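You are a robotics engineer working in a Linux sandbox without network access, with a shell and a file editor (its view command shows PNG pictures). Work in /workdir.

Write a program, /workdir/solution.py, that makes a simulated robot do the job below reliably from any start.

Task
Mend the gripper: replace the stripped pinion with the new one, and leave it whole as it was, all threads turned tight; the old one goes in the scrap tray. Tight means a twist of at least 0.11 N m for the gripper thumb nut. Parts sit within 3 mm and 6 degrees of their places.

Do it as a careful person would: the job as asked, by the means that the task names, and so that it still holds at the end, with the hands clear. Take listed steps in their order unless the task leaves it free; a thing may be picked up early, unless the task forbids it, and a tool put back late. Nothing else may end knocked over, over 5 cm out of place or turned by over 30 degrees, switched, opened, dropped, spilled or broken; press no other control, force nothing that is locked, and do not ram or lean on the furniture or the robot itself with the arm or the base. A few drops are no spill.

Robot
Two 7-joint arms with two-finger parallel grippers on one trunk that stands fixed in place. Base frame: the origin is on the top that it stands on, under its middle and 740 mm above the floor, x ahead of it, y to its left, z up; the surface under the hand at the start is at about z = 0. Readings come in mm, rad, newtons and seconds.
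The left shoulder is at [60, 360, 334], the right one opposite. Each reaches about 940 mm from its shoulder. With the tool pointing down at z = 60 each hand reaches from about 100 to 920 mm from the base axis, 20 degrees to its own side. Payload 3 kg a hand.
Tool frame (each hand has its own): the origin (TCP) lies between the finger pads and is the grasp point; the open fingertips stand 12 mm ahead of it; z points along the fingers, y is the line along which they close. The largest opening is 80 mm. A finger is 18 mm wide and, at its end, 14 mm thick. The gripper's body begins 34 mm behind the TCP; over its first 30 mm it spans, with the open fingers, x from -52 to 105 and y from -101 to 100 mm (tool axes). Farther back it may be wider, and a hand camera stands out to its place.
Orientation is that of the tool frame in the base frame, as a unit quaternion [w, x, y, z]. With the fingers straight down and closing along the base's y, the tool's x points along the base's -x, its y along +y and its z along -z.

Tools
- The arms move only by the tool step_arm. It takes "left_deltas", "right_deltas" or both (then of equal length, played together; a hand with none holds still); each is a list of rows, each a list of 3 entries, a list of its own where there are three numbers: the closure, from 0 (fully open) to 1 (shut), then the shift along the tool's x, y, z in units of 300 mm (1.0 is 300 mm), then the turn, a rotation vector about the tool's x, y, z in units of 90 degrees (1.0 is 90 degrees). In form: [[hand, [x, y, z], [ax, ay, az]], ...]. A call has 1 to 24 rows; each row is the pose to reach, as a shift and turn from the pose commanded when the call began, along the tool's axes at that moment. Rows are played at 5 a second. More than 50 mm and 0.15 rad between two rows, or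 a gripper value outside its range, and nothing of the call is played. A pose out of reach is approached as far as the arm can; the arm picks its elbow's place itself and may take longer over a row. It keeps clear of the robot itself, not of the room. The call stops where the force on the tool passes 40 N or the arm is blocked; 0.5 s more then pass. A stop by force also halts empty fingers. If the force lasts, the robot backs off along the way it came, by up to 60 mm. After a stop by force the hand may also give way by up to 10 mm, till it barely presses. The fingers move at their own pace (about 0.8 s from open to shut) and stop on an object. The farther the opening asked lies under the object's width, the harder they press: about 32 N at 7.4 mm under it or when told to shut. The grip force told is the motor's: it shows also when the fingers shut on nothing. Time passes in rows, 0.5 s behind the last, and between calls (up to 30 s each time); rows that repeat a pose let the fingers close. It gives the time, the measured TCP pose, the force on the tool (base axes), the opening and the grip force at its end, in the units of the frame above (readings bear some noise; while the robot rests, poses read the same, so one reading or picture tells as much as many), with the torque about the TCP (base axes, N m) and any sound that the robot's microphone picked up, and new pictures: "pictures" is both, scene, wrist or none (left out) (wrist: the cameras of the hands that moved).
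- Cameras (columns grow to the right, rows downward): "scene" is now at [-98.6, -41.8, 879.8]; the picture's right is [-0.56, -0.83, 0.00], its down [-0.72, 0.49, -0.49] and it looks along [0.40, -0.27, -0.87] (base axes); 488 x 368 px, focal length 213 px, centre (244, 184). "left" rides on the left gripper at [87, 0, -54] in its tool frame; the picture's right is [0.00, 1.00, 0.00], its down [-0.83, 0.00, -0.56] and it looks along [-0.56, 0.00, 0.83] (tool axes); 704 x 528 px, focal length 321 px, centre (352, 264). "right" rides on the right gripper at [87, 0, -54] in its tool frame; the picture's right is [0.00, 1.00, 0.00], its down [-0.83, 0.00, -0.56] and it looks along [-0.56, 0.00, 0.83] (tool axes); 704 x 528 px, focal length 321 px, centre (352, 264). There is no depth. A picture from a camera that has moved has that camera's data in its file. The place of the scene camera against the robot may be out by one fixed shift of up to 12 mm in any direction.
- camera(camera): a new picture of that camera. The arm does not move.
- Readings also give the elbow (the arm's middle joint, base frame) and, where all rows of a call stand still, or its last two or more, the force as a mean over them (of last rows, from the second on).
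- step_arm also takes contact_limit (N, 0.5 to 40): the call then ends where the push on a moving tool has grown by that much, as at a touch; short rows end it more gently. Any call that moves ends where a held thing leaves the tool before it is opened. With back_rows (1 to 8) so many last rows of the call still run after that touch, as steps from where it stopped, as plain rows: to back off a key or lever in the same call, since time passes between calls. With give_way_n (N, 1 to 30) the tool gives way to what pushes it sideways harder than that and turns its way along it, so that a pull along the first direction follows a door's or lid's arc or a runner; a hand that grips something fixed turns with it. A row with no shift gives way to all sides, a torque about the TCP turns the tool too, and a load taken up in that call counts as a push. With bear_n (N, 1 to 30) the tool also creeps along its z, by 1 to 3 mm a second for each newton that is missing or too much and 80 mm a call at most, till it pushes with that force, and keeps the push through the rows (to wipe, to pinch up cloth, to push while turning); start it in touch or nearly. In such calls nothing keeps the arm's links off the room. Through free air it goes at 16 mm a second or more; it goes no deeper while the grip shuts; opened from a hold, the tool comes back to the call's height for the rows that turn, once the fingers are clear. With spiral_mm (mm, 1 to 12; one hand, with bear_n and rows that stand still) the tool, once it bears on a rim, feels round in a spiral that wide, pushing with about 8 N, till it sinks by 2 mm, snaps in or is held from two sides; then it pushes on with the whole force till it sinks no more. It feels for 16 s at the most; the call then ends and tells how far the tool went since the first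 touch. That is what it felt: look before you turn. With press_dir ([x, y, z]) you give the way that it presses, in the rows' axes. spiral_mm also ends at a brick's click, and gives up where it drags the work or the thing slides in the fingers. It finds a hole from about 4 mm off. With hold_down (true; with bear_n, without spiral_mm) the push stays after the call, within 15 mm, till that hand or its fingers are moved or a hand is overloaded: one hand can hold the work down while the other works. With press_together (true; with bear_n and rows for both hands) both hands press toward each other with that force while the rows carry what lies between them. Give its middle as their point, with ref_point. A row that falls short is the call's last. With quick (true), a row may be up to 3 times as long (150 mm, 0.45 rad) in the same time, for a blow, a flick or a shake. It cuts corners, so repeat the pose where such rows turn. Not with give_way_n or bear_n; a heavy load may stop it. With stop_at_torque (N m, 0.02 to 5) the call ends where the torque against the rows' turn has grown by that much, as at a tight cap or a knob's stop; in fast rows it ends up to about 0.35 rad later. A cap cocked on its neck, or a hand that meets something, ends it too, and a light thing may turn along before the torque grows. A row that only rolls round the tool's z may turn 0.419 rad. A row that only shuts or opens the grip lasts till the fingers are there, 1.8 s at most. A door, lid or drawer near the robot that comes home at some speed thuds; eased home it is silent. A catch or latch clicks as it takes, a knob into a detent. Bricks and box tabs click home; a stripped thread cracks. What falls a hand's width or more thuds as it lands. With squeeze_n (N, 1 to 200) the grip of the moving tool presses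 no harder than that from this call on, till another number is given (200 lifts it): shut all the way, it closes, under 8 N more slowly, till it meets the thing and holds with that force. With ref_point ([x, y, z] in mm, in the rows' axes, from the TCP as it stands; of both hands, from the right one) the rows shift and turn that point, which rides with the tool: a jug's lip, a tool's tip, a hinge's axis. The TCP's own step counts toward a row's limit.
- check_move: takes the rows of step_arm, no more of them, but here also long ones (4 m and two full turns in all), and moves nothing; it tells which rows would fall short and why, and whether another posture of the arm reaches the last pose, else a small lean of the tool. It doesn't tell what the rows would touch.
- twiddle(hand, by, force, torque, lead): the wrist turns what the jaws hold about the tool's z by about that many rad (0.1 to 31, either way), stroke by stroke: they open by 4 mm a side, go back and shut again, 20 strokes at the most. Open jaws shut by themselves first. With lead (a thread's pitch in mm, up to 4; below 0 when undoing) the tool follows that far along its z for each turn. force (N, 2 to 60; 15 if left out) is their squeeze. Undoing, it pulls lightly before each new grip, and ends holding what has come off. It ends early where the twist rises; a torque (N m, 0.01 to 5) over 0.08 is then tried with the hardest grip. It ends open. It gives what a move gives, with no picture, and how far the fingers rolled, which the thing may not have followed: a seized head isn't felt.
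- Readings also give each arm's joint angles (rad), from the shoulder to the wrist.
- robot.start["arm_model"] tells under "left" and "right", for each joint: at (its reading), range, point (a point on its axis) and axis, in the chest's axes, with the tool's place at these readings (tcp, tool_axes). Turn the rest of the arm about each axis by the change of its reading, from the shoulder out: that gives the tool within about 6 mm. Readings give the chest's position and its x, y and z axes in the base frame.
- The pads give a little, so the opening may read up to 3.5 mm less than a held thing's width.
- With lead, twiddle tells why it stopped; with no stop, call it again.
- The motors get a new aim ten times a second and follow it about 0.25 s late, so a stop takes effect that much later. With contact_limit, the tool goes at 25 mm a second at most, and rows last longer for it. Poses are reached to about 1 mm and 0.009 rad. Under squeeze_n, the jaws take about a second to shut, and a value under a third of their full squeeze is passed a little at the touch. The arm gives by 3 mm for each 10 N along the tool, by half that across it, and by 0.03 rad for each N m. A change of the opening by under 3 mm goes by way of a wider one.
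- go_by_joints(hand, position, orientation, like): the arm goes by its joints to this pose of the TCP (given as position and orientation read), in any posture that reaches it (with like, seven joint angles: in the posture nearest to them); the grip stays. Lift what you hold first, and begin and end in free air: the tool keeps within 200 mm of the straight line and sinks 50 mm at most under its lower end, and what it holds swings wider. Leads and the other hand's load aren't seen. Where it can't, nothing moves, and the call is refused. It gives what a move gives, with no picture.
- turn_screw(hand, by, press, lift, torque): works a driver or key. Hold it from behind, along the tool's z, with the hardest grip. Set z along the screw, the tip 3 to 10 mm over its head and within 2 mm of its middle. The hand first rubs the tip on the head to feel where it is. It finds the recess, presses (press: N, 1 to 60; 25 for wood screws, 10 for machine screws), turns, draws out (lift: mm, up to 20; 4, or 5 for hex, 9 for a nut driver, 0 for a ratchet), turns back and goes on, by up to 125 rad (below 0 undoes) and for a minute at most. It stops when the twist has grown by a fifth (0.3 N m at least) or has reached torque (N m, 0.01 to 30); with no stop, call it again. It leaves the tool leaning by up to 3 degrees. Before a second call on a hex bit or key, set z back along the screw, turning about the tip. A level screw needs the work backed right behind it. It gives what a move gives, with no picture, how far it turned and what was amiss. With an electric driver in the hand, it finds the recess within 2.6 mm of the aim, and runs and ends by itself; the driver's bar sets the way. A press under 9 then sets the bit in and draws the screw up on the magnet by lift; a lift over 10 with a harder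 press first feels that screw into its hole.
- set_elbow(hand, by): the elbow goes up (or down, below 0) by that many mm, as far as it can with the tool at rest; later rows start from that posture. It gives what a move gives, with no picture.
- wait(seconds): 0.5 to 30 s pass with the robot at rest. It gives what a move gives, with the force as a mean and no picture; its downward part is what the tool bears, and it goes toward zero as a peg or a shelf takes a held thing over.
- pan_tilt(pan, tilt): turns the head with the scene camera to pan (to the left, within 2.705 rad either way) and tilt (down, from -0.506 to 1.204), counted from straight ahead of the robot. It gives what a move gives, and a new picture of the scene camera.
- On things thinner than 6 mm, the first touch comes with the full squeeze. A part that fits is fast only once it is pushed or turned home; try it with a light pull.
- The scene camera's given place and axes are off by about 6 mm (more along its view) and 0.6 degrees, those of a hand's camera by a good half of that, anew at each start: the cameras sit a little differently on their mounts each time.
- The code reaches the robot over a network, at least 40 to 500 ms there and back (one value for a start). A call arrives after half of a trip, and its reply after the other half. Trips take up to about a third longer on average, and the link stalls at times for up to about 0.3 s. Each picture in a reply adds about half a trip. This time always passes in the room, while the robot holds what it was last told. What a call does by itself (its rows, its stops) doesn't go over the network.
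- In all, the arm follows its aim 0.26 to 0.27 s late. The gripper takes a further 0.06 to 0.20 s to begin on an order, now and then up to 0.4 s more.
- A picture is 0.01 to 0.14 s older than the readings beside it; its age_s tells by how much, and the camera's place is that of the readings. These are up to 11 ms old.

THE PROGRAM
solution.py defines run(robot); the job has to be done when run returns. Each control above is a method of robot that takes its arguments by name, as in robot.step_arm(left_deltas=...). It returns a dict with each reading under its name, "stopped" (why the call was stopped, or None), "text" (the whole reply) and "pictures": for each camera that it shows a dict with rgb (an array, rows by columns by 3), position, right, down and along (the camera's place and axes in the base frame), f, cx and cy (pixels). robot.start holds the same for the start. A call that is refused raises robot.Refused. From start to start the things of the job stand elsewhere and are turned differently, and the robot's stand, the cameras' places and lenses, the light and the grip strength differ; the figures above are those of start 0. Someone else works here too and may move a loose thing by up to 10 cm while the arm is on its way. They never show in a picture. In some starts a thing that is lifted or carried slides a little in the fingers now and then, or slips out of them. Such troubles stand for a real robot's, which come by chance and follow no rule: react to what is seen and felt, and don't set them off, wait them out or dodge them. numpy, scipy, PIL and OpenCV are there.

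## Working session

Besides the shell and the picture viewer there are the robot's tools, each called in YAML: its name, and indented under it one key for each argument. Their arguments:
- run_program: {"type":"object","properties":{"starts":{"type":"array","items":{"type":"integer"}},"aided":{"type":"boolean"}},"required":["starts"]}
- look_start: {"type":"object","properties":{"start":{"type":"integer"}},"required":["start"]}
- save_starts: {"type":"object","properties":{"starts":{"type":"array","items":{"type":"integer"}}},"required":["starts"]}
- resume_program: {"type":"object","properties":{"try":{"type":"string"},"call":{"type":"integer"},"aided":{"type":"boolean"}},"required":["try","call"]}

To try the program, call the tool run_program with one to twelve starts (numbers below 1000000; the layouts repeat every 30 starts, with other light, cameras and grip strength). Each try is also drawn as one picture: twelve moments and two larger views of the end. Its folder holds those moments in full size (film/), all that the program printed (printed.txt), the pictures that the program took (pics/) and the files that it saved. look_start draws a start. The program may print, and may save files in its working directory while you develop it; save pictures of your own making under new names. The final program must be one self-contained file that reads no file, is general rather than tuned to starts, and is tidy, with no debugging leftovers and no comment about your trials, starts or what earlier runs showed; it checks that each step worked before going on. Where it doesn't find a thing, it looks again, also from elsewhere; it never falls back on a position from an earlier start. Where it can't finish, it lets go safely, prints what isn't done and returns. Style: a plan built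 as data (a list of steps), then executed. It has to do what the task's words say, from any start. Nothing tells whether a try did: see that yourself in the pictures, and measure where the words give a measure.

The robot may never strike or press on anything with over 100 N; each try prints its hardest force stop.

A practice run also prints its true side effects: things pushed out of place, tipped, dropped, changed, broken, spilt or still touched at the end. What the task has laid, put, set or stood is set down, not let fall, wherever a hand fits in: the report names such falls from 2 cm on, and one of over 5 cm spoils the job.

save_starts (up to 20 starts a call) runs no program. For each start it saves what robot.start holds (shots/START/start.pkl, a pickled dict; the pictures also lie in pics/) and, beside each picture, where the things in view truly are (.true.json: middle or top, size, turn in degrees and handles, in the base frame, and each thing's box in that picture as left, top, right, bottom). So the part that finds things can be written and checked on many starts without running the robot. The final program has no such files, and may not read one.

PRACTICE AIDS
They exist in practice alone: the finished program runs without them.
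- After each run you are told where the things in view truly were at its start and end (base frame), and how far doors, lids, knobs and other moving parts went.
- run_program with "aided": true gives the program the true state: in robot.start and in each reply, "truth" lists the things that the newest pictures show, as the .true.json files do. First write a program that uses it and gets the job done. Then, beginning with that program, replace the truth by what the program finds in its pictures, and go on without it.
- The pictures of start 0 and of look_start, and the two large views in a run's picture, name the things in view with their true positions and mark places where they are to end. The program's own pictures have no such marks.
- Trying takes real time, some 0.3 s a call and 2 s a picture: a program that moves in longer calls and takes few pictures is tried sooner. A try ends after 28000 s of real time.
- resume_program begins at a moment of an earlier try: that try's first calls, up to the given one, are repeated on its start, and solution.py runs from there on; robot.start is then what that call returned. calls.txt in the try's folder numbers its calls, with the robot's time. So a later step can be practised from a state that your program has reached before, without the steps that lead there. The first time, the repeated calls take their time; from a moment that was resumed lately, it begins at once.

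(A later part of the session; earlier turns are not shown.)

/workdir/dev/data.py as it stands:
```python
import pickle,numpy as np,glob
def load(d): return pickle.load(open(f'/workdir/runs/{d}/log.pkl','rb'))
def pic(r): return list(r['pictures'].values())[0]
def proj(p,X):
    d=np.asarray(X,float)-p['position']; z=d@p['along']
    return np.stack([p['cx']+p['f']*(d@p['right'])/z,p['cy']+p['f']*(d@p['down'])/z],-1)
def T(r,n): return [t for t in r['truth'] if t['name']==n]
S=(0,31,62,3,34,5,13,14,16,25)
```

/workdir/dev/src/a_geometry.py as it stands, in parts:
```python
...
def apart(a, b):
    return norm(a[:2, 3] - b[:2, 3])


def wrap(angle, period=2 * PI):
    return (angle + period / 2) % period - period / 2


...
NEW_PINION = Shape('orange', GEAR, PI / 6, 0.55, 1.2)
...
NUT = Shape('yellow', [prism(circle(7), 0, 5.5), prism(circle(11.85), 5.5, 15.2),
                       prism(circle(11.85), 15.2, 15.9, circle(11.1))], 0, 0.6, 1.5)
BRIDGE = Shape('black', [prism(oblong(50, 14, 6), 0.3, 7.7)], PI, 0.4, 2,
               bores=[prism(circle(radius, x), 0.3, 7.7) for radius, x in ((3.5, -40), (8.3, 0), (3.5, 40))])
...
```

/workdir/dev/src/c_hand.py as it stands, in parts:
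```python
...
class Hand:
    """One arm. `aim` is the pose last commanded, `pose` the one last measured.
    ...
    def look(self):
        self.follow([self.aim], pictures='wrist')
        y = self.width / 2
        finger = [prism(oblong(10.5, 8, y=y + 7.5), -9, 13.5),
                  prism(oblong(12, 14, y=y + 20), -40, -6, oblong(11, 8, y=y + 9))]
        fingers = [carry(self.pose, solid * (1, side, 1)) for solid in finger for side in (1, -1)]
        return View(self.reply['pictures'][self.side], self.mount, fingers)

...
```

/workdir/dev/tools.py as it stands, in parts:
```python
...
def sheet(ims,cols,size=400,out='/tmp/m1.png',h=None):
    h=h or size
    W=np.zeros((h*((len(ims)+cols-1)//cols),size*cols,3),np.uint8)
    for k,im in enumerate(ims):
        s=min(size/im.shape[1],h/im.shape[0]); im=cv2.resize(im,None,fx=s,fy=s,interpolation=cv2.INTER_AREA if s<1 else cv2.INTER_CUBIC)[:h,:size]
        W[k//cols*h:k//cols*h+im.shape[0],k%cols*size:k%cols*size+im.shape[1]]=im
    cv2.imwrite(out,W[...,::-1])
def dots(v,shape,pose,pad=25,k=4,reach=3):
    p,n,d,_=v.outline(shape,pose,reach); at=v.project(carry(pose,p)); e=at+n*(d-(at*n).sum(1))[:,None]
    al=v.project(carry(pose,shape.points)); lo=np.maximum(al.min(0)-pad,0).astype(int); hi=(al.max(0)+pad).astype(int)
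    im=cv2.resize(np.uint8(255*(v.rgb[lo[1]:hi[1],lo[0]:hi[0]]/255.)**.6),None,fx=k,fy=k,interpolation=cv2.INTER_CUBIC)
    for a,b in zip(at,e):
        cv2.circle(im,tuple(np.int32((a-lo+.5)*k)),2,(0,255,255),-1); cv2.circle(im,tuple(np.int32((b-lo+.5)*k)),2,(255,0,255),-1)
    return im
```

```bash
cd /workdir; grep -n "" runs/014_start13/out.txt | sed -n '1,40p' | cut -c1-200; echo ...; grep -n -A12 "run_down second" runs/014_start13/out.txt | head -32 | cut -c1-200;  echo; sed -n '1,50p' runs/014_start16/out.txt | cut -c1-200
```

```text
1:   0.0 c0     survey 
2:  13.1 c10     -> None ousing(120.3 135.8 0.0 y30.0 t0) p tray(366.9 98.9 0.0 y105.0 t0) pinion(415.6 247.1 0.0 y15.0 t0) worker right
3:  13.1 c10    note_state 
4:  22.6 c13     calibrate 
5:  27.5 c16      track gripper housing . -> True q0.74 #5 (119.1 125.1 0.0 y33.8 t0) err[-3.9 -0.9  0. ] y-0 T0 jaws[-10.1, 17.6]
6:  41.0 c28      -> None right q0.69 #9 [-2.9  1.   1.2] [-0.2 -0.4  0. ] err[0.6 0.8 0. ] y-0 T0
7:  43.3 c31     track gripper housing . -> True q0.62 #10 (123.7 127.0 0.0 y33.7 t0) err[ 0.7  1.  -0. ] y-0 T0 jaws[-15.0, 12.7]
8:  43.3 c31    remove first thumb nut
9:  43.3 c31     unscrew first thumb nut
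10:  46.1 c34       track gripper housing . -> True q0.58 #11 (123.6 126.8 0.0 y33.6 t0) err[ 0.6  0.8 -0. ] y-0 T0 jaws[-14.9, 12.9]
11:  46.1 c34       check_seat first thumb nut . -> -6.60 q0.92 #11 err[0.5 1.1 5.9] y0 T0
12:  46.1 c40          x right hand would fall short: row 6 (row 6: the arm would meet the robot's body; short by 10.0 mm and 0.0 rad; another posture of t
13:  46.1 c47          x right hand would fall short: row 9 (row 9: the arm would meet the robot's body; short by 32.0 mm and 0.0 rad; no clear posture rea
14:  46.1 c52          x right hand would fall short: row 7 (row 7: the arm would meet the robot's body; short by 35.0 mm and 0.0 rad; no clear posture rea
15:  46.1 c56          x right hand would fall short: row 17 (row 17: the arm would meet the robot's body; short by 36.0 mm and 0.0 rad; no clear posture r
16:  46.1 c57          x right hand would fall short: row 17 (row 17: the arm would meet the robot's body; short by 20.0 mm and 0.0 rad; no clear posture r
17:  46.1 c58          x right hand would fall short: row 19 (row 19: the arm would meet the robot's body; short by 35.0 mm and 0.0 rad; no clear posture r
18:  58.7 c69       span 0.5..2.9 z 73.4
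19:  58.7 c69      at_nut first thumb nut -> .,71.00 
20: 204.2 c161      Fz 0.12 z 79.6
21: 208.7 c164      Fz -0.22 z 83.4
22: 208.7 c164     is_free  -> True 
23: 211.1 c166     lift first thumb nut (101.8 160.6 65.4 y96.0 t0) -> None w22.7 f35 hold[ 0.  0. 18.] tool(102.4 160.2 135.0 y96.1 t0)
24: 211.1 c166    put_down 
25: 211.9 c167     check_hold . -> False q0.58 #12 hold[ 0.  0. 18.] err[0.5 1.1 0.4] y0 T0
26: 219.3 c171        ! {'contact_limit': 2.5} row 7 (right hand): the force on the tool changed b [219.5, 15.2, 18.8] yaw 1.96 F [-1.4, 0.5, -0.1] w 22.6
27: 221.9 c173     let_go  -> None 
28: 222.7 c174     track first thumb nut . -> True q0.92 #13 (220.0 15.6 0.0 y112.4 t0) err[ 0.   0.6 -0. ] y0 T0 
29: 222.7 c174   remove second thumb nut
30: 222.7 c174    unscrew second thumb nut
31: 225.5 c177      track gripper housing . -> True q0.74 #14 (125.8 127.8 0.0 y36.1 t0) err[ 0.8  0.8 -0. ] y0 T0 jaws[-12.5, 13.0]
32: 225.5 c177      check_seat second thumb nut . -> -5.77 q0.97 #14 err[0.4 0.5 5.9] y0 T0
33: 235.8 c194      span 0.4..3.6 z 73.3
34: 235.8 c194     at_nut second thumb nut -> .,71.23 
35: 291.8 c227        ! {} row 8 (right hand): the force on the tool passed it [150.4, 95.1, 74.1] yaw -2.87 F [1.0, -0.8, 0.3] w 22.8
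36: 291.8 c227   FAULT take off the second thumb nut stopped in row 8 (right hand): the force on the tool passed its limit at 40 N (the readings are from after the stop); the commanded pose is now the
37: 291.8 c227   recover 
38: 294.9 c229   remove second thumb nut
39: 294.9 c229    unscrew second thumb nut
40: 297.0 c232      track gripper housing . -> True q0.53 #15 (127.3 127.6 0.0 y40.3 t0) err[ 0.3  0.6 -0. ] y0 T0 jaws[-12.6, 12.8]
...
115: 727.8 c560   run_down second thumb nut
116- 727.8 c560    install second thumb nut
117- 727.8 c560     fetch second thumb nut
118- 727.8 c560      pick_up second thumb nut
119- 731.7 c563       track second thumb nut . -> True q1.00 #33 (205.2 -59.6 0.0 y179.9 t0) err[ 0.2  0.4 -0. ] y0 T0 
120- 741.1 c572       lift second thumb nut (205.2 -59.6 0.0 y179.9 t0) -> None w23.2 f35 hold[-0.1  0.  16.7] tool(205.6 -60.0 65.9 y179.9 t0)
121- 741.1 c572     put_in second thumb nut
122- 744.4 c575      track gripper housing . -> True q0.57 #34 (126.8 128.9 0.0 y32.5 t0) err[ 0.8  0.9 -0. ] y-0 T0 jaws[-12.9, 10.1]
123- 744.4 c575      check_hold . -> False q0.42 #34 hold[-0.1  0.  16.7] err[0.2 0.  0.1] y0 T0
124- 744.4 c575   FAULT screw on the second thumb nut the second thumb nut does not sit right in the fingers
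125- 744.4 c575   recover 
126- 744.4 c575    put_down 
127- 745.4 c576     check_hold . -> False q0.40 #35 hold[-0.1  0.  16.7] err[ 0.2  0.  -0. ] y0 T0
--
131: 755.2 c583   run_down second thumb nut
132- 755.2 c583    install second thumb nut
133- 755.2 c583     fetch second thumb nut
134- 755.2 c583      pick_up second thumb nut
135- 757.4 c586       track second thumb nut . -> True q0.65 #37 (219.9 16.3 0.0 y157.5 t0) err[ 0.9  0.3 -0. ] y0 T0 
136- 767.6 c596       lift second thumb nut (219.9 16.3 0.0 y157.5 t0) -> None w23.3 f37 hold[ 0.   0.  15.7] tool(219.3 16.9 66.1 y157.5 t0)
137- 767.6 c596     put_in second thumb nut
138- 770.7 c599      track gripper housing . -> True q0.62 #38 (127.2 128.9 0.0 y32.5 t0) err[ 1.2  0.9 -0. ] y-0 T0 jaws[-13.3, 9.8]
139- 770.7 c599      check_hold . -> False q0.43 #38 hold[ 0.   0.  15.7] err[ 0.4 -0.3 -0.7] y0 T0
140- 770.7 c599   FAULT screw on the second thumb nut the second thumb nut does not sit right in the fingers
141- 770.7 c599   recover 
142- 770.7 c599    put_down 
143- 771.7 c600     check_hold . -> False q0.24 #39 hold[ 0.   0.  15.7] err[ 0.4 -0.4 -0.7] y0 T0
--
147: 781.9 c607   run_down second thumb nut
148- 781.9 c607    install second thumb nut
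149- 781.9 c607     fetch second thumb nut
150- 781.9 c607      pick_up second thumb nut

   0.0 c0     survey 
  13.3 c10     -> None ousing(350.0 33.7 0.0 y105.0 t0) p tray(291.4 -208.4 0.0 y90.0 t0) pinion(401.2 272.1 0.0 y15.0 t0) worker right
  13.3 c10    note_state 
  23.2 c13     calibrate 
  27.4 c16      track gripper housing . -> True q0.65 #5 (348.3 33.5 0.0 y106.2 t0) err[-1.7 -0.5  0. ] y0 T0 jaws[-13.3, 13.3]
  43.0 c28      -> None right q0.66 #9 [-0.3 -0.3 -0.9] [-0.3 -0.1 -0.1] err[-0.7 -0.8 -0. ] y0 T0
  47.1 c31     track gripper housing . -> True q0.63 #10 (349.4 33.1 0.0 y106.4 t0) err[-0.6 -0.9 -0. ] y0 T0 jaws[-12.6, 13.9]
  47.1 c31    remove first thumb nut
  47.1 c31     unscrew first thumb nut
  50.6 c34       track gripper housing . -> True q0.62 #11 (349.5 33.1 0.0 y106.4 t0) err[-0.5 -0.9 -0. ] y0 T0 jaws[-12.6, 14.0]
  50.6 c34       check_seat first thumb nut . -> -6.46 q0.69 #11 err[ 0.1 -1.2  5.9] y0 T0
  62.1 c49       span 1.0..4.2 z 72.1
  62.1 c49      at_nut first thumb nut -> .,71.00 
  98.9 c67         ! {} row 8 (right hand): the force on the tool passed it [311.2, 21.7, 72.6] yaw -2.21 F [0.0, -0.2, 0.0] w 23.0
  98.9 c67    FAULT take off the first thumb nut stopped in row 8 (right hand): the force on the tool passed its limit at 40 N (the readings are from after the stop); the commanded pose is now the mea
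  98.9 c67    recover 
 101.9 c69    remove first thumb nut
 101.9 c69     unscrew first thumb nut
 105.0 c72       track gripper housing . -> True q0.59 #12 (349.5 34.7 0.0 y108.4 t0) err[-0.5 -1.3 -0. ] y0 T0 jaws[-13.2, 14.3]
 105.0 c72       check_seat first thumb nut . -> -4.29 q0.95 #12 err[-0.4 -0.9  4.9] y0 T0
 115.5 c85       span 1.0..4.2 z 74.2
 115.5 c85      at_nut first thumb nut -> .,72.71 
 169.3 c113        ! {} row 6 (right hand): the force on the tool passed it [310.5, 23.5, 75.6] yaw 2.57 F [-1.0, -0.8, 2.0] w 22.6
 169.3 c113   FAULT take off the first thumb nut stopped in row 6 (right hand): the force on the tool passed its limit at 40 N (the readings are from after the stop); the commanded pose is now the mea
 169.3 c113   recover 
 172.5 c115   remove first thumb nut
 172.5 c115    unscrew first thumb nut
 175.0 c118      track gripper housing . -> True q0.72 #13 (349.2 35.9 0.0 y112.0 t0) err[-0.8 -1.1 -0. ] y0 T0 jaws[-12.1, 15.2]
 175.0 c118      check_seat first thumb nut . -> -2.11 q0.78 #13 err[ 0.1 -1.1  1.9] y0 T0
 185.9 c133      span 1.0..4.2 z 77.9
 185.9 c133     at_nut first thumb nut -> .,74.89 
 210.4 c145        ! {} row 5 (right hand): the force on the tool passed it [312.5, 21.8, 76.4] yaw 1.10 F [-0.5, -0.6, 2.5] w 23.0
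 210.4 c145   FAULT take off the first thumb nut stopped in row 5 (right hand): the force on the tool passed its limit at 40 N (the readings are from after the stop); the commanded pose is now the mea
 210.4 c145   recover 
 213.7 c147   remove first thumb nut
 213.7 c147    unscrew first thumb nut
 216.2 c150      track gripper housing . -> True q0.53 #14 (349.1 36.3 0.0 y112.7 t0) err[ 0.1 -0.7 -0. ] y-0 T0 jaws[-12.8, 14.6]
 216.2 c150      check_seat first thumb nut . -> -0.68 q0.98 #14 err[-0.8 -1.1  0.9] y0 T0
 228.2 c166      span -0.4..2.8 z 78.5
 228.2 c166     at_nut first thumb nut -> .,76.32 
 259.1 c183      Fz -0.13 z 79.2
 264.1 c186      Fz -0.09 z 83.4
 264.1 c186     is_free  -> True 
 266.8 c188     lift first thumb nut (312.0 21.8 65.4 y67.2 t0) -> None w23.1 f20 hold[ 0.  0. 18.] tool(311.6 20.8 135.0 y67.1 t0)
 266.8 c188    put_down 
 267.8 c189     check_hold . -> True q0.79 #15 hold[-0.1  0.  19. ] err[-0.6 -0.4 -0.6] y0 T0
 275.3 c193        ! {'contact_limit': 2.5} row 7 (right hand): the force on the tool changed b [220.6, -31.0, 18.5] yaw 0.79 F [0.3, -0.5, 0.1] w 23.1
 278.0 c195     let_go  -> None 
 278.9 c196     track first thumb nut . -> True q1.00 #16 (220.6 -31.1 0.0 y45.1 t0) err[-0.4 -1.1 -0. ] y0 T0 
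 278.9 c196   remove second thumb nut
```

```bash
cd /workdir; grep -n -A42 "install new pinion" runs/014_start16/out.txt | head -64 | cut -c1-180;  echo; sed -n '1,14p' runs/014_start0/out.txt | cut -c1-200; grep -A14 "== bridge" runs/011_start2/out.txt | grep "==\| z " | head -24 | cut -c1-100 | tr '\n' ';'
```

```text
81: 528.4 c346   install new pinion
82- 528.4 c346    fetch new pinion
83- 528.4 c346     pick_up new pinion
84- 528.4 c346      find new pinion .
85- 543.6 c355       examine new pinion -> True q0.90 #27 (399.5 270.4 6.0 y11.3 t21) err[-0.3 -0.5  0.3] y1 T20
86- 547.5 c358      track new pinion . -> True q0.92 #28 (399.3 270.1 6.0 y10.9 t21) err[-0.5 -0.9  0.3] y1 T20 
87- 560.3 c369      lift new pinion (399.3 270.1 6.0 y10.9 t21) -> None w14.8 f21 hold[12.2  0.  23.9] tool(404.8 267.0 80.9 y10.9 t7)
88- 560.3 c369     put_down 
89- 561.2 c370      check_hold . -> True q0.65 #29 hold[11.8 -0.9 25. ] err[-0.1 -0.7 -1.3] y0 T20
90- 568.9 c374         ! {'contact_limit': 2.5} row 6 (right hand): the force on the tool changed b [444.9, 209.4, 27.2] yaw -0.04 F [-0.4, 0.4, 0.3] w 14.8
91- 571.6 c376      let_go  -> None 
92- 572.5 c377      track new pinion . -> True q0.96 #30 (445.1 208.8 0.0 y-29.6 t0) err[-0.9 -1.2  0.1] y0 T0 
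93- 572.5 c377     pick_up new pinion
94- 576.1 c380      track new pinion . -> True q0.96 #31 (445.8 208.9 0.0 y-29.3 t0) err[-0.2 -1.1  0.1] y1 T0 
95- 588.1 c390      lift new pinion (445.8 208.9 0.0 y-29.3 t0) -> None w15.2 f21 hold[-0.2  0.  26.4] tool(446.0 209.0 76.7 y0.7 t0)
96- 588.1 c390    put_in new pinion
97- 592.4 c393     track gripper housing . -> True q0.69 #32 (350.3 28.8 0.0 y124.3 t0) err[-0.7 -1.2 -0. ] y0 T0 jaws[-11.0, 12.7]
98- 592.4 c393     check_hold . -> True q0.90 #32 hold[ 0.  -1.3 25.9] err[ 0.  -0.7  0. ] y0 T0
99- 602.1 c401        ! {'contact_limit': 3} row 8 (right hand): the force on the tool changed b [350.3, 29.0, 71.9] yaw -0.44 F [-0.3, -0.4, 0.0] w 15.3
100- 604.0 c402        ! {'bear_n': 5}  [350.6, 29.1, 71.7] yaw -0.44 F [-0.5, -0.7, 5.8] w 15.3
101- 612.2 c410        ! {'contact_limit': 3} row 4 (right hand): the force on the tool changed b [349.9, 30.5, 72.2] yaw -0.44 F [-0.1, -0.4, 0.2] w 15.2
102- 614.1 c411        ! {'bear_n': 5}  [350.2, 30.8, 72.1] yaw -0.45 F [-1.3, -1.0, 5.5] w 15.2
103- 622.0 c419        ! {'contact_limit': 3} row 3 (right hand): the force on the tool changed b [352.1, 29.3, 72.0] yaw -0.44 F [-0.1, -0.2, 1.2] w 15.2
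104- 623.9 c420        ! {'bear_n': 5}  [352.4, 29.5, 71.9] yaw -0.44 F [-0.6, -0.2, 3.4] w 15.2
105- 632.0 c428        ! {'contact_limit': 3} row 4 (right hand): the force on the tool changed b [351.1, 32.0, 72.1] yaw -0.44 F [0.0, -1.0, 1.3] w 15.2
106- 633.9 c429        ! {'bear_n': 5}  [351.6, 32.1, 72.0] yaw -0.45 F [-0.8, -1.2, 5.9] w 15.2
107- 641.9 c437        ! {'contact_limit': 3} row 4 (right hand): the force on the tool changed b [351.2, 28.9, 71.9] yaw -0.44 F [0.4, 0.2, -0.4] w 15.3
108- 643.9 c438        ! {'bear_n': 5}  [350.5, 28.8, 71.9] yaw -0.44 F [-0.3, -0.9, 6.8] w 15.3
109- 651.9 c446        ! {'contact_limit': 3} row 4 (right hand): the force on the tool changed b [348.5, 30.2, 71.5] yaw -0.45 F [-0.6, 0.0, 1.1] w 15.3
110- 653.8 c447        ! {'bear_n': 5}  [348.4, 30.4, 71.4] yaw -0.45 F [-1.1, -1.1, 3.3] w 15.3
111- 661.7 c455        ! {'contact_limit': 3} row 3 (right hand): the force on the tool changed b [352.6, 29.9, 71.8] yaw -0.45 F [-0.2, -0.1, -0.1] w 15.3
112- 663.6 c456        ! {'bear_n': 5}  [352.2, 29.5, 69.4] yaw -0.44 F [-1.7, -0.1, 4.0] w 15.3
113- 665.8 c457   FAULT put in the new pinion the new pinion does not go onto its seat
114- 665.8 c457   recover 
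115- 665.8 c457    put_down 
116- 666.8 c458     check_hold . -> True q0.93 #33 hold[-0.  -1.3 25.8] err[-0.2 -1.2  0.4] y-0 T1
117- 674.8 c462        ! {'contact_limit': 2.5} row 5 (right hand): the force on the tool changed b [264.6, -88.8, 26.2] yaw 0.52 F [-0.2, -0.2, -0.2] w 15.2
118- 677.8 c464     let_go  -> None 
119- 678.7 c465     track new pinion . -> True q0.96 #34 (264.5 -89.5 0.0 y-0.0 t0) err[-0.5 -0.5  0.1] y-0 T0 
120: 678.7 c465   install new pinion
121- 678.7 c465    fetch new pinion
122- 678.7 c465     pick_up new pinion
123- 681.7 c468      track new pinion . -> True q0.94 #35 (264.7 -89.4 0.0 y-0.2 t0) err[-0.3 -0.4  0. ] y-0 T0 
124- 692.7 c477      lift new pinion (264.7 -89.4 0.0 y-0.2 t0) -> None w15.1 f21 hold[ 0.1  0.  26.4] tool(263.9 -89.3 76.2 y29.8 t0)
125- 692.7 c477    put_in new pinion
126- 697.5 c480     track gripper housing . -> True q0.77 #36 (351.0 28.4 0.0 y124.3 t0) err[-1.  -1.6 -0. ] y0 T0 jaws[-12.5, 12.3]
127- 697.5 c480     check_hold . -> True q0.93 #36 hold[-0.1  0.5 26.2] err[-1.1 -0.3  0.3] y0 T0
128- 708.0 c488        ! {'contact_limit': 3} row 12 (right hand): the force on the tool changed  [351.5, 28.1, 62.3] yaw 1.64 F [0.3, 1.2, 0.5] w 15.1
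129- 711.3 c490     let_go  -> None 
130- 711.3 c490   install bearing bridge
131- 711.3 c490    fetch bearing bridge
132- 711.3 c490     pick_up bearing bridge
133- 716.5 c493      track bearing bridge . -> True q0.87 #37 (429.5 -135.4 0.0 y179.7 t0) err[-0.5 -0.4 -0.2] y-0 T0 
134- 732.0 c507      lift bearing bridge (429.5 -135.4 0.0 y179.7 t0) -> None w27.4 f20 hold[26.8  0.  16.3] tool(456.9 -135.4 64.7 y-0.3 t0)
135- 732.0 c507    put_in bearing bridge
136- 736.3 c510     track gripper housing . -> True q0.51 #38 (351.0 27.9 0.0 y124.2 t0) err[-1.  -1.1 -0. ] y0 T0 jaws[-12.9, 12.8]
137- 736.3 c510     check_hold . -> True q0.71 #38 hold[27.1 -0.2 16.4] err[-0.2 -0.5 -0.1] y0 T0
138- 747.0 c518        ! {'contact_limit': 3} row 12 (right hand): the force on the tool changed  [373.4, 42.7, 62.7] yaw 0.60 F [-0.4, -0.5, 0.4] w 27.4
139- 749.9 c520     let_go  -> None 
140- 749.9 c520   run_down first thumb nut
141- 749.9 c520    install first thumb nut
142- 749.9 c520     fetch first thumb nut
143- 749.9 c520      pick_up first thumb nut
144- 753.2 c523       track first thumb nut . -> True q1.00 #39 (220.8 -31.2 0.0 y45.1 t0) err[-0.2 -1.2 -0. ] y0 T0 

   0.0 c0     survey 
  14.5 c10     -> None ousing(323.4 -291.8 0.0 y120.0 t0) p tray(347.7 -509.2 0.0 y105.0 t0) pinion(312.4 -40.2 0.0 y15.0 t0) worker left
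  14.5 c10    note_state 
  25.1 c13     calibrate 
  30.8 c16      track gripper housing . -> True q0.61 #5 (321.4 -293.1 0.0 y121.6 t0) err[ 2.4 -0.1  0. ] y-0 T0 jaws[-12.3, 14.9]
  43.4 c27         ! {} row 7 (left hand): the arm was blocked (arm near th [321.1, -293.2, 135.0] yaw -0.70 F [1.2, 0.1, 0.4] w 80.0
  43.4 c27    FAULT note how the gripper stands stopped in row 7 (left hand): the arm was blocked (arm near the other arm); the commanded pose is now the measured one
  43.4 c27    recover 
  44.3 c28    note_state 
  44.3 c28     calibrate 
  47.1 c31      track gripper housing . -> True q0.62 #9 (320.9 -293.1 0.0 y121.6 t0) err[ 1.9 -0.1  0. ] y-0 T0 jaws[-12.6, 14.7]
  61.7 c43      -> None left q0.70 #13 [-1.2  1.  -3.8] [-0.2 -0.1 -0. ] err[ 0.1 -0.3  0. ] y-0 T0
  64.5 c46     track gripper housing . -> True q0.66 #14 (319.2 -293.6 0.0 y121.7 t0) err[ 0.2 -0.6  0. ] y-0 T0 jaws[-13.0, 14.2]
  64.5 c46    remove first thumb nut
== bridge 0 0 0 err [ 0.4   0.66 23.5   0.91 -0.54 -0.08]; z 0.9982311088586258;== bridge 1 0 0 err [-0.32  0.12 24.41  1.27 -0.36 -0.24]; z 0.7126136736263078;== bridge 0 1 0 err [-0.8   0.18 24.56  1.1  -0.37  0.29]; z 0.664696714747862;== bridge 2 0 0 err [-0.05  0.3  24.02  1.74 -0.6  -0.01]; z 21.1215735988481; z 21.114252632823167;== bridge 0 2 0 err [ 0.1   0.15 24.77  1.45 -0.6  -0.15]; z 20.86783276006993; z 20.860318764489207;== bridge 0 0 1.5 err [-0.7   0.51 24.02  1.41 -0.4  -0.03]; z 20.918751586726927; z 10.818751586726933;== bridge 0 0 3 err [ 0.15  0.03 23.81  0.52 -0.87  0.4 ]; z 21.169252785795663; z 21.063773666976743;== bridge 0 0 0 err [ 0.04 -0.03 24.28  0.04 -0.55 -0.4 ]; z 0.9769179584626855;== nut 0 0 err [ 0.01  0.56 10.14]; z 1.4407603309782644;
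```

```bash
cd /workdir/dev; cat >> tools.py <<'E'
def looks(run):
    L=[]
    with open(f'/workdir/runs/{run}/looks.pkl','rb') as f:
        while True:
            try: L.append(pickle.load(f))
            except EOFError: return L
def lview(l):
    p={**l['pic'],'rgb':cv2.imdecode(l['pic']['rgb'],1)}; y=l['width']/2
    class R: pass
    h=Hand.__new__(Hand); h.side=l['side']; h.pose=l['pose']; h.width=l['width']; h.mount=l['mount']; h.reply={'pictures':{l['side']:p}}; h.follow=lambda *a,**k:None; h.aim=None
    return Hand.look(h)
def jawx(l):
    tr=l['truth']; h=[t for t in tr if t['name']=='gripper housing']; j=[t for t in tr if 'jaw' in t['name']]
    pin=[t for t in tr if 'pinion' in t['name'] and 'board' not in t['name'] and 44<t['centre'][2]<52]
    if len(j)<2: return None
    d=np.array(j[0]['centre'][:2])-j[1]['centre'][:2]; a=np.radians(j[0]['yaw'])
    return round(float(d@[np.cos(a),np.sin(a)])/2,1), j[0]['yaw'], [int(wrap(p['yaw']-j[0]['yaw'],30)) for p in pin]
E
python3 - <<'E'
from tools import *
for r in ('014_start13','014_start16','014_start2','014_start0'):
    print(r); print(' '.join(f"#{l['n']}@{l['t']:.0f}:{j[0]}/{j[1]:.0f}{j[2]}" for l in looks(r)[8:] if (j:=jawx(l)) and apart(l['pose'],l['housing'])<60))
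L=looks('014_start13'); ims=[]
for n in (12,34,35,39):
    l=L[n-1]; ims.append(dots(lview(l),NUT,l['pose']@l['hold'],pad=50,k=3))
L=looks('014_start16')
for n in (29,32,36,38):
    l=L[n-1]; ims.append(dots(lview(l),NEW_PINION if n<38 else BRIDGE,l['pose']@l['hold'],pad=50,k=3))
sheet(ims,4,480)
E
grep -n "install\|run_down\|tighten\|remove\|scrap " ../runs/014_start13/out.txt | cut -c1-60 | head -14
```

```text
014_start13
#9@41:13.8/-146[0] #10@43:13.8/-146[0] #11@46:13.8/-146[0] #12@212:12.7/-144[-3] #14@226:12.7/-144[-3] #15@297:12.7/-140[-3] #16@386:12.9/-141[-3] #18@399:12.9/-141[-3] #19@408:12.6/-141[-3] #21@423:12.6/-141[-3] #27@485:12.6/-141[] #29@519:13.0/-141[0] #31@548:13.0/-141[-2] #32@562:12.6/-141[-1] #34@744:11.6/-148[-5] #35@745:11.6/-148[-5] #38@771:11.6/-148[-5] #39@772:11.6/-148[-5] #42@798:11.6/-148[-5] #43@799:11.6/-148[-5] #51@851:11.6/-148[-5] #52@852:11.6/-148[-5] #55@880:11.6/-148[-5] #56@882:11.6/-148[-5]
014_start16
#9@43:13.3/-74[0] #10@47:13.3/-74[0] #11@51:13.3/-74[0] #12@105:13.8/-72[0] #13@175:13.8/-69[0] #14@216:13.8/-68[0] #15@268:13.2/-67[0] #17@283:13.2/-67[0] #18@454:11.6/-56[-7] #20@469:11.6/-56[-7] #21@484:11.2/-56[-7] #23@500:11.2/-56[-7] #32@592:11.8/-55[] #33@667:12.4/-56[] #36@698:12.4/-56[] #38@736:12.9/-56[0] #40@769:12.7/-56[0] #41@782:12.7/-56[0] #43@960:13.2/-53[-1] #44@975:13.2/-53[-1] #45@1136:12.2/-59[-5] #46@1162:12.0/-56[-6] #47@1194:11.9/-56[-6]
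014_start2
#9@45:13.3/-106[0] #10@48:13.3/-106[0] #11@52:13.3/-106[0] #12@207:13.3/-110[0] #14@222:13.3/-110[0] #15@374:13.1/-108[0] #17@391:13.1/-108[0] #18@405:13.5/-108[0] #20@422:13.5/-108[0] #26@478:13.5/-108[] #28@522:13.5/-108[1] #29@569:13.5/-108[1] #32@602:13.5/-108[1] #34@632:13.5/-108[1] #35@642:13.4/-107[1] #37@814:13.3/-107[-2] #38@830:12.6/-107[-1] #39@972:13.0/-109[-2] #40@998:12.3/-106[-3] #41@1026:12.2/-106[-3]
014_start0
#9@47:13.6/-58[0] #10@51:13.6/-58[0] #11@54:13.6/-58[0] #12@58:13.6/-58[0] #13@62:13.6/-58[0] #14@64:13.6/-58[0] #15@69:13.6/-58[0] #16@217:13.4/-60[1] #18@232:13.4/-60[1] #19@390:13.2/-51[1] #21@405:13.2/-51[1] #22@423:13.2/-51[1] #24@439:13.2/-51[1] #25@454:13.2/-51[] #27@490:13.2/-51[] #28@495:13.2/-51[] #29@497:13.2/-51[] #30@501:13.2/-51[] #31@505:13.2/-51[] #39@594:13.2/-51[] #41@628:13.6/-51[0] #43@658:13.6/-51[0] #44@672:13.6/-51[0] #46@832:13.6/-51[0] #47@848:13.6/-51[0] #48@990:13.6/-55[1] #49@1008:14.1/-54[1] #50@1031:13.7/-54[1]
8:  43.3 c31    remove first thumb nut
29: 222.7 c174   remove second thumb nut
38: 294.9 c229   remove second thumb nut
53: 395.2 c302   remove bearing bridge
62: 419.4 c319   scrap stripped pinion
66: 443.5 c340    track scrap tray . -> True q0.50 #22 (362.
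69: 450.2 c344   install new pinion
82: 495.6 c381   install bearing bridge
92: 531.0 c411   run_down first thumb nut
93: 531.0 c411    install first thumb nut
115: 727.8 c560   run_down second thumb nut
116: 727.8 c560    install second thumb nut
131: 755.2 c583   run_down second thumb nut
132: 755.2 c583    install second thumb nut
```

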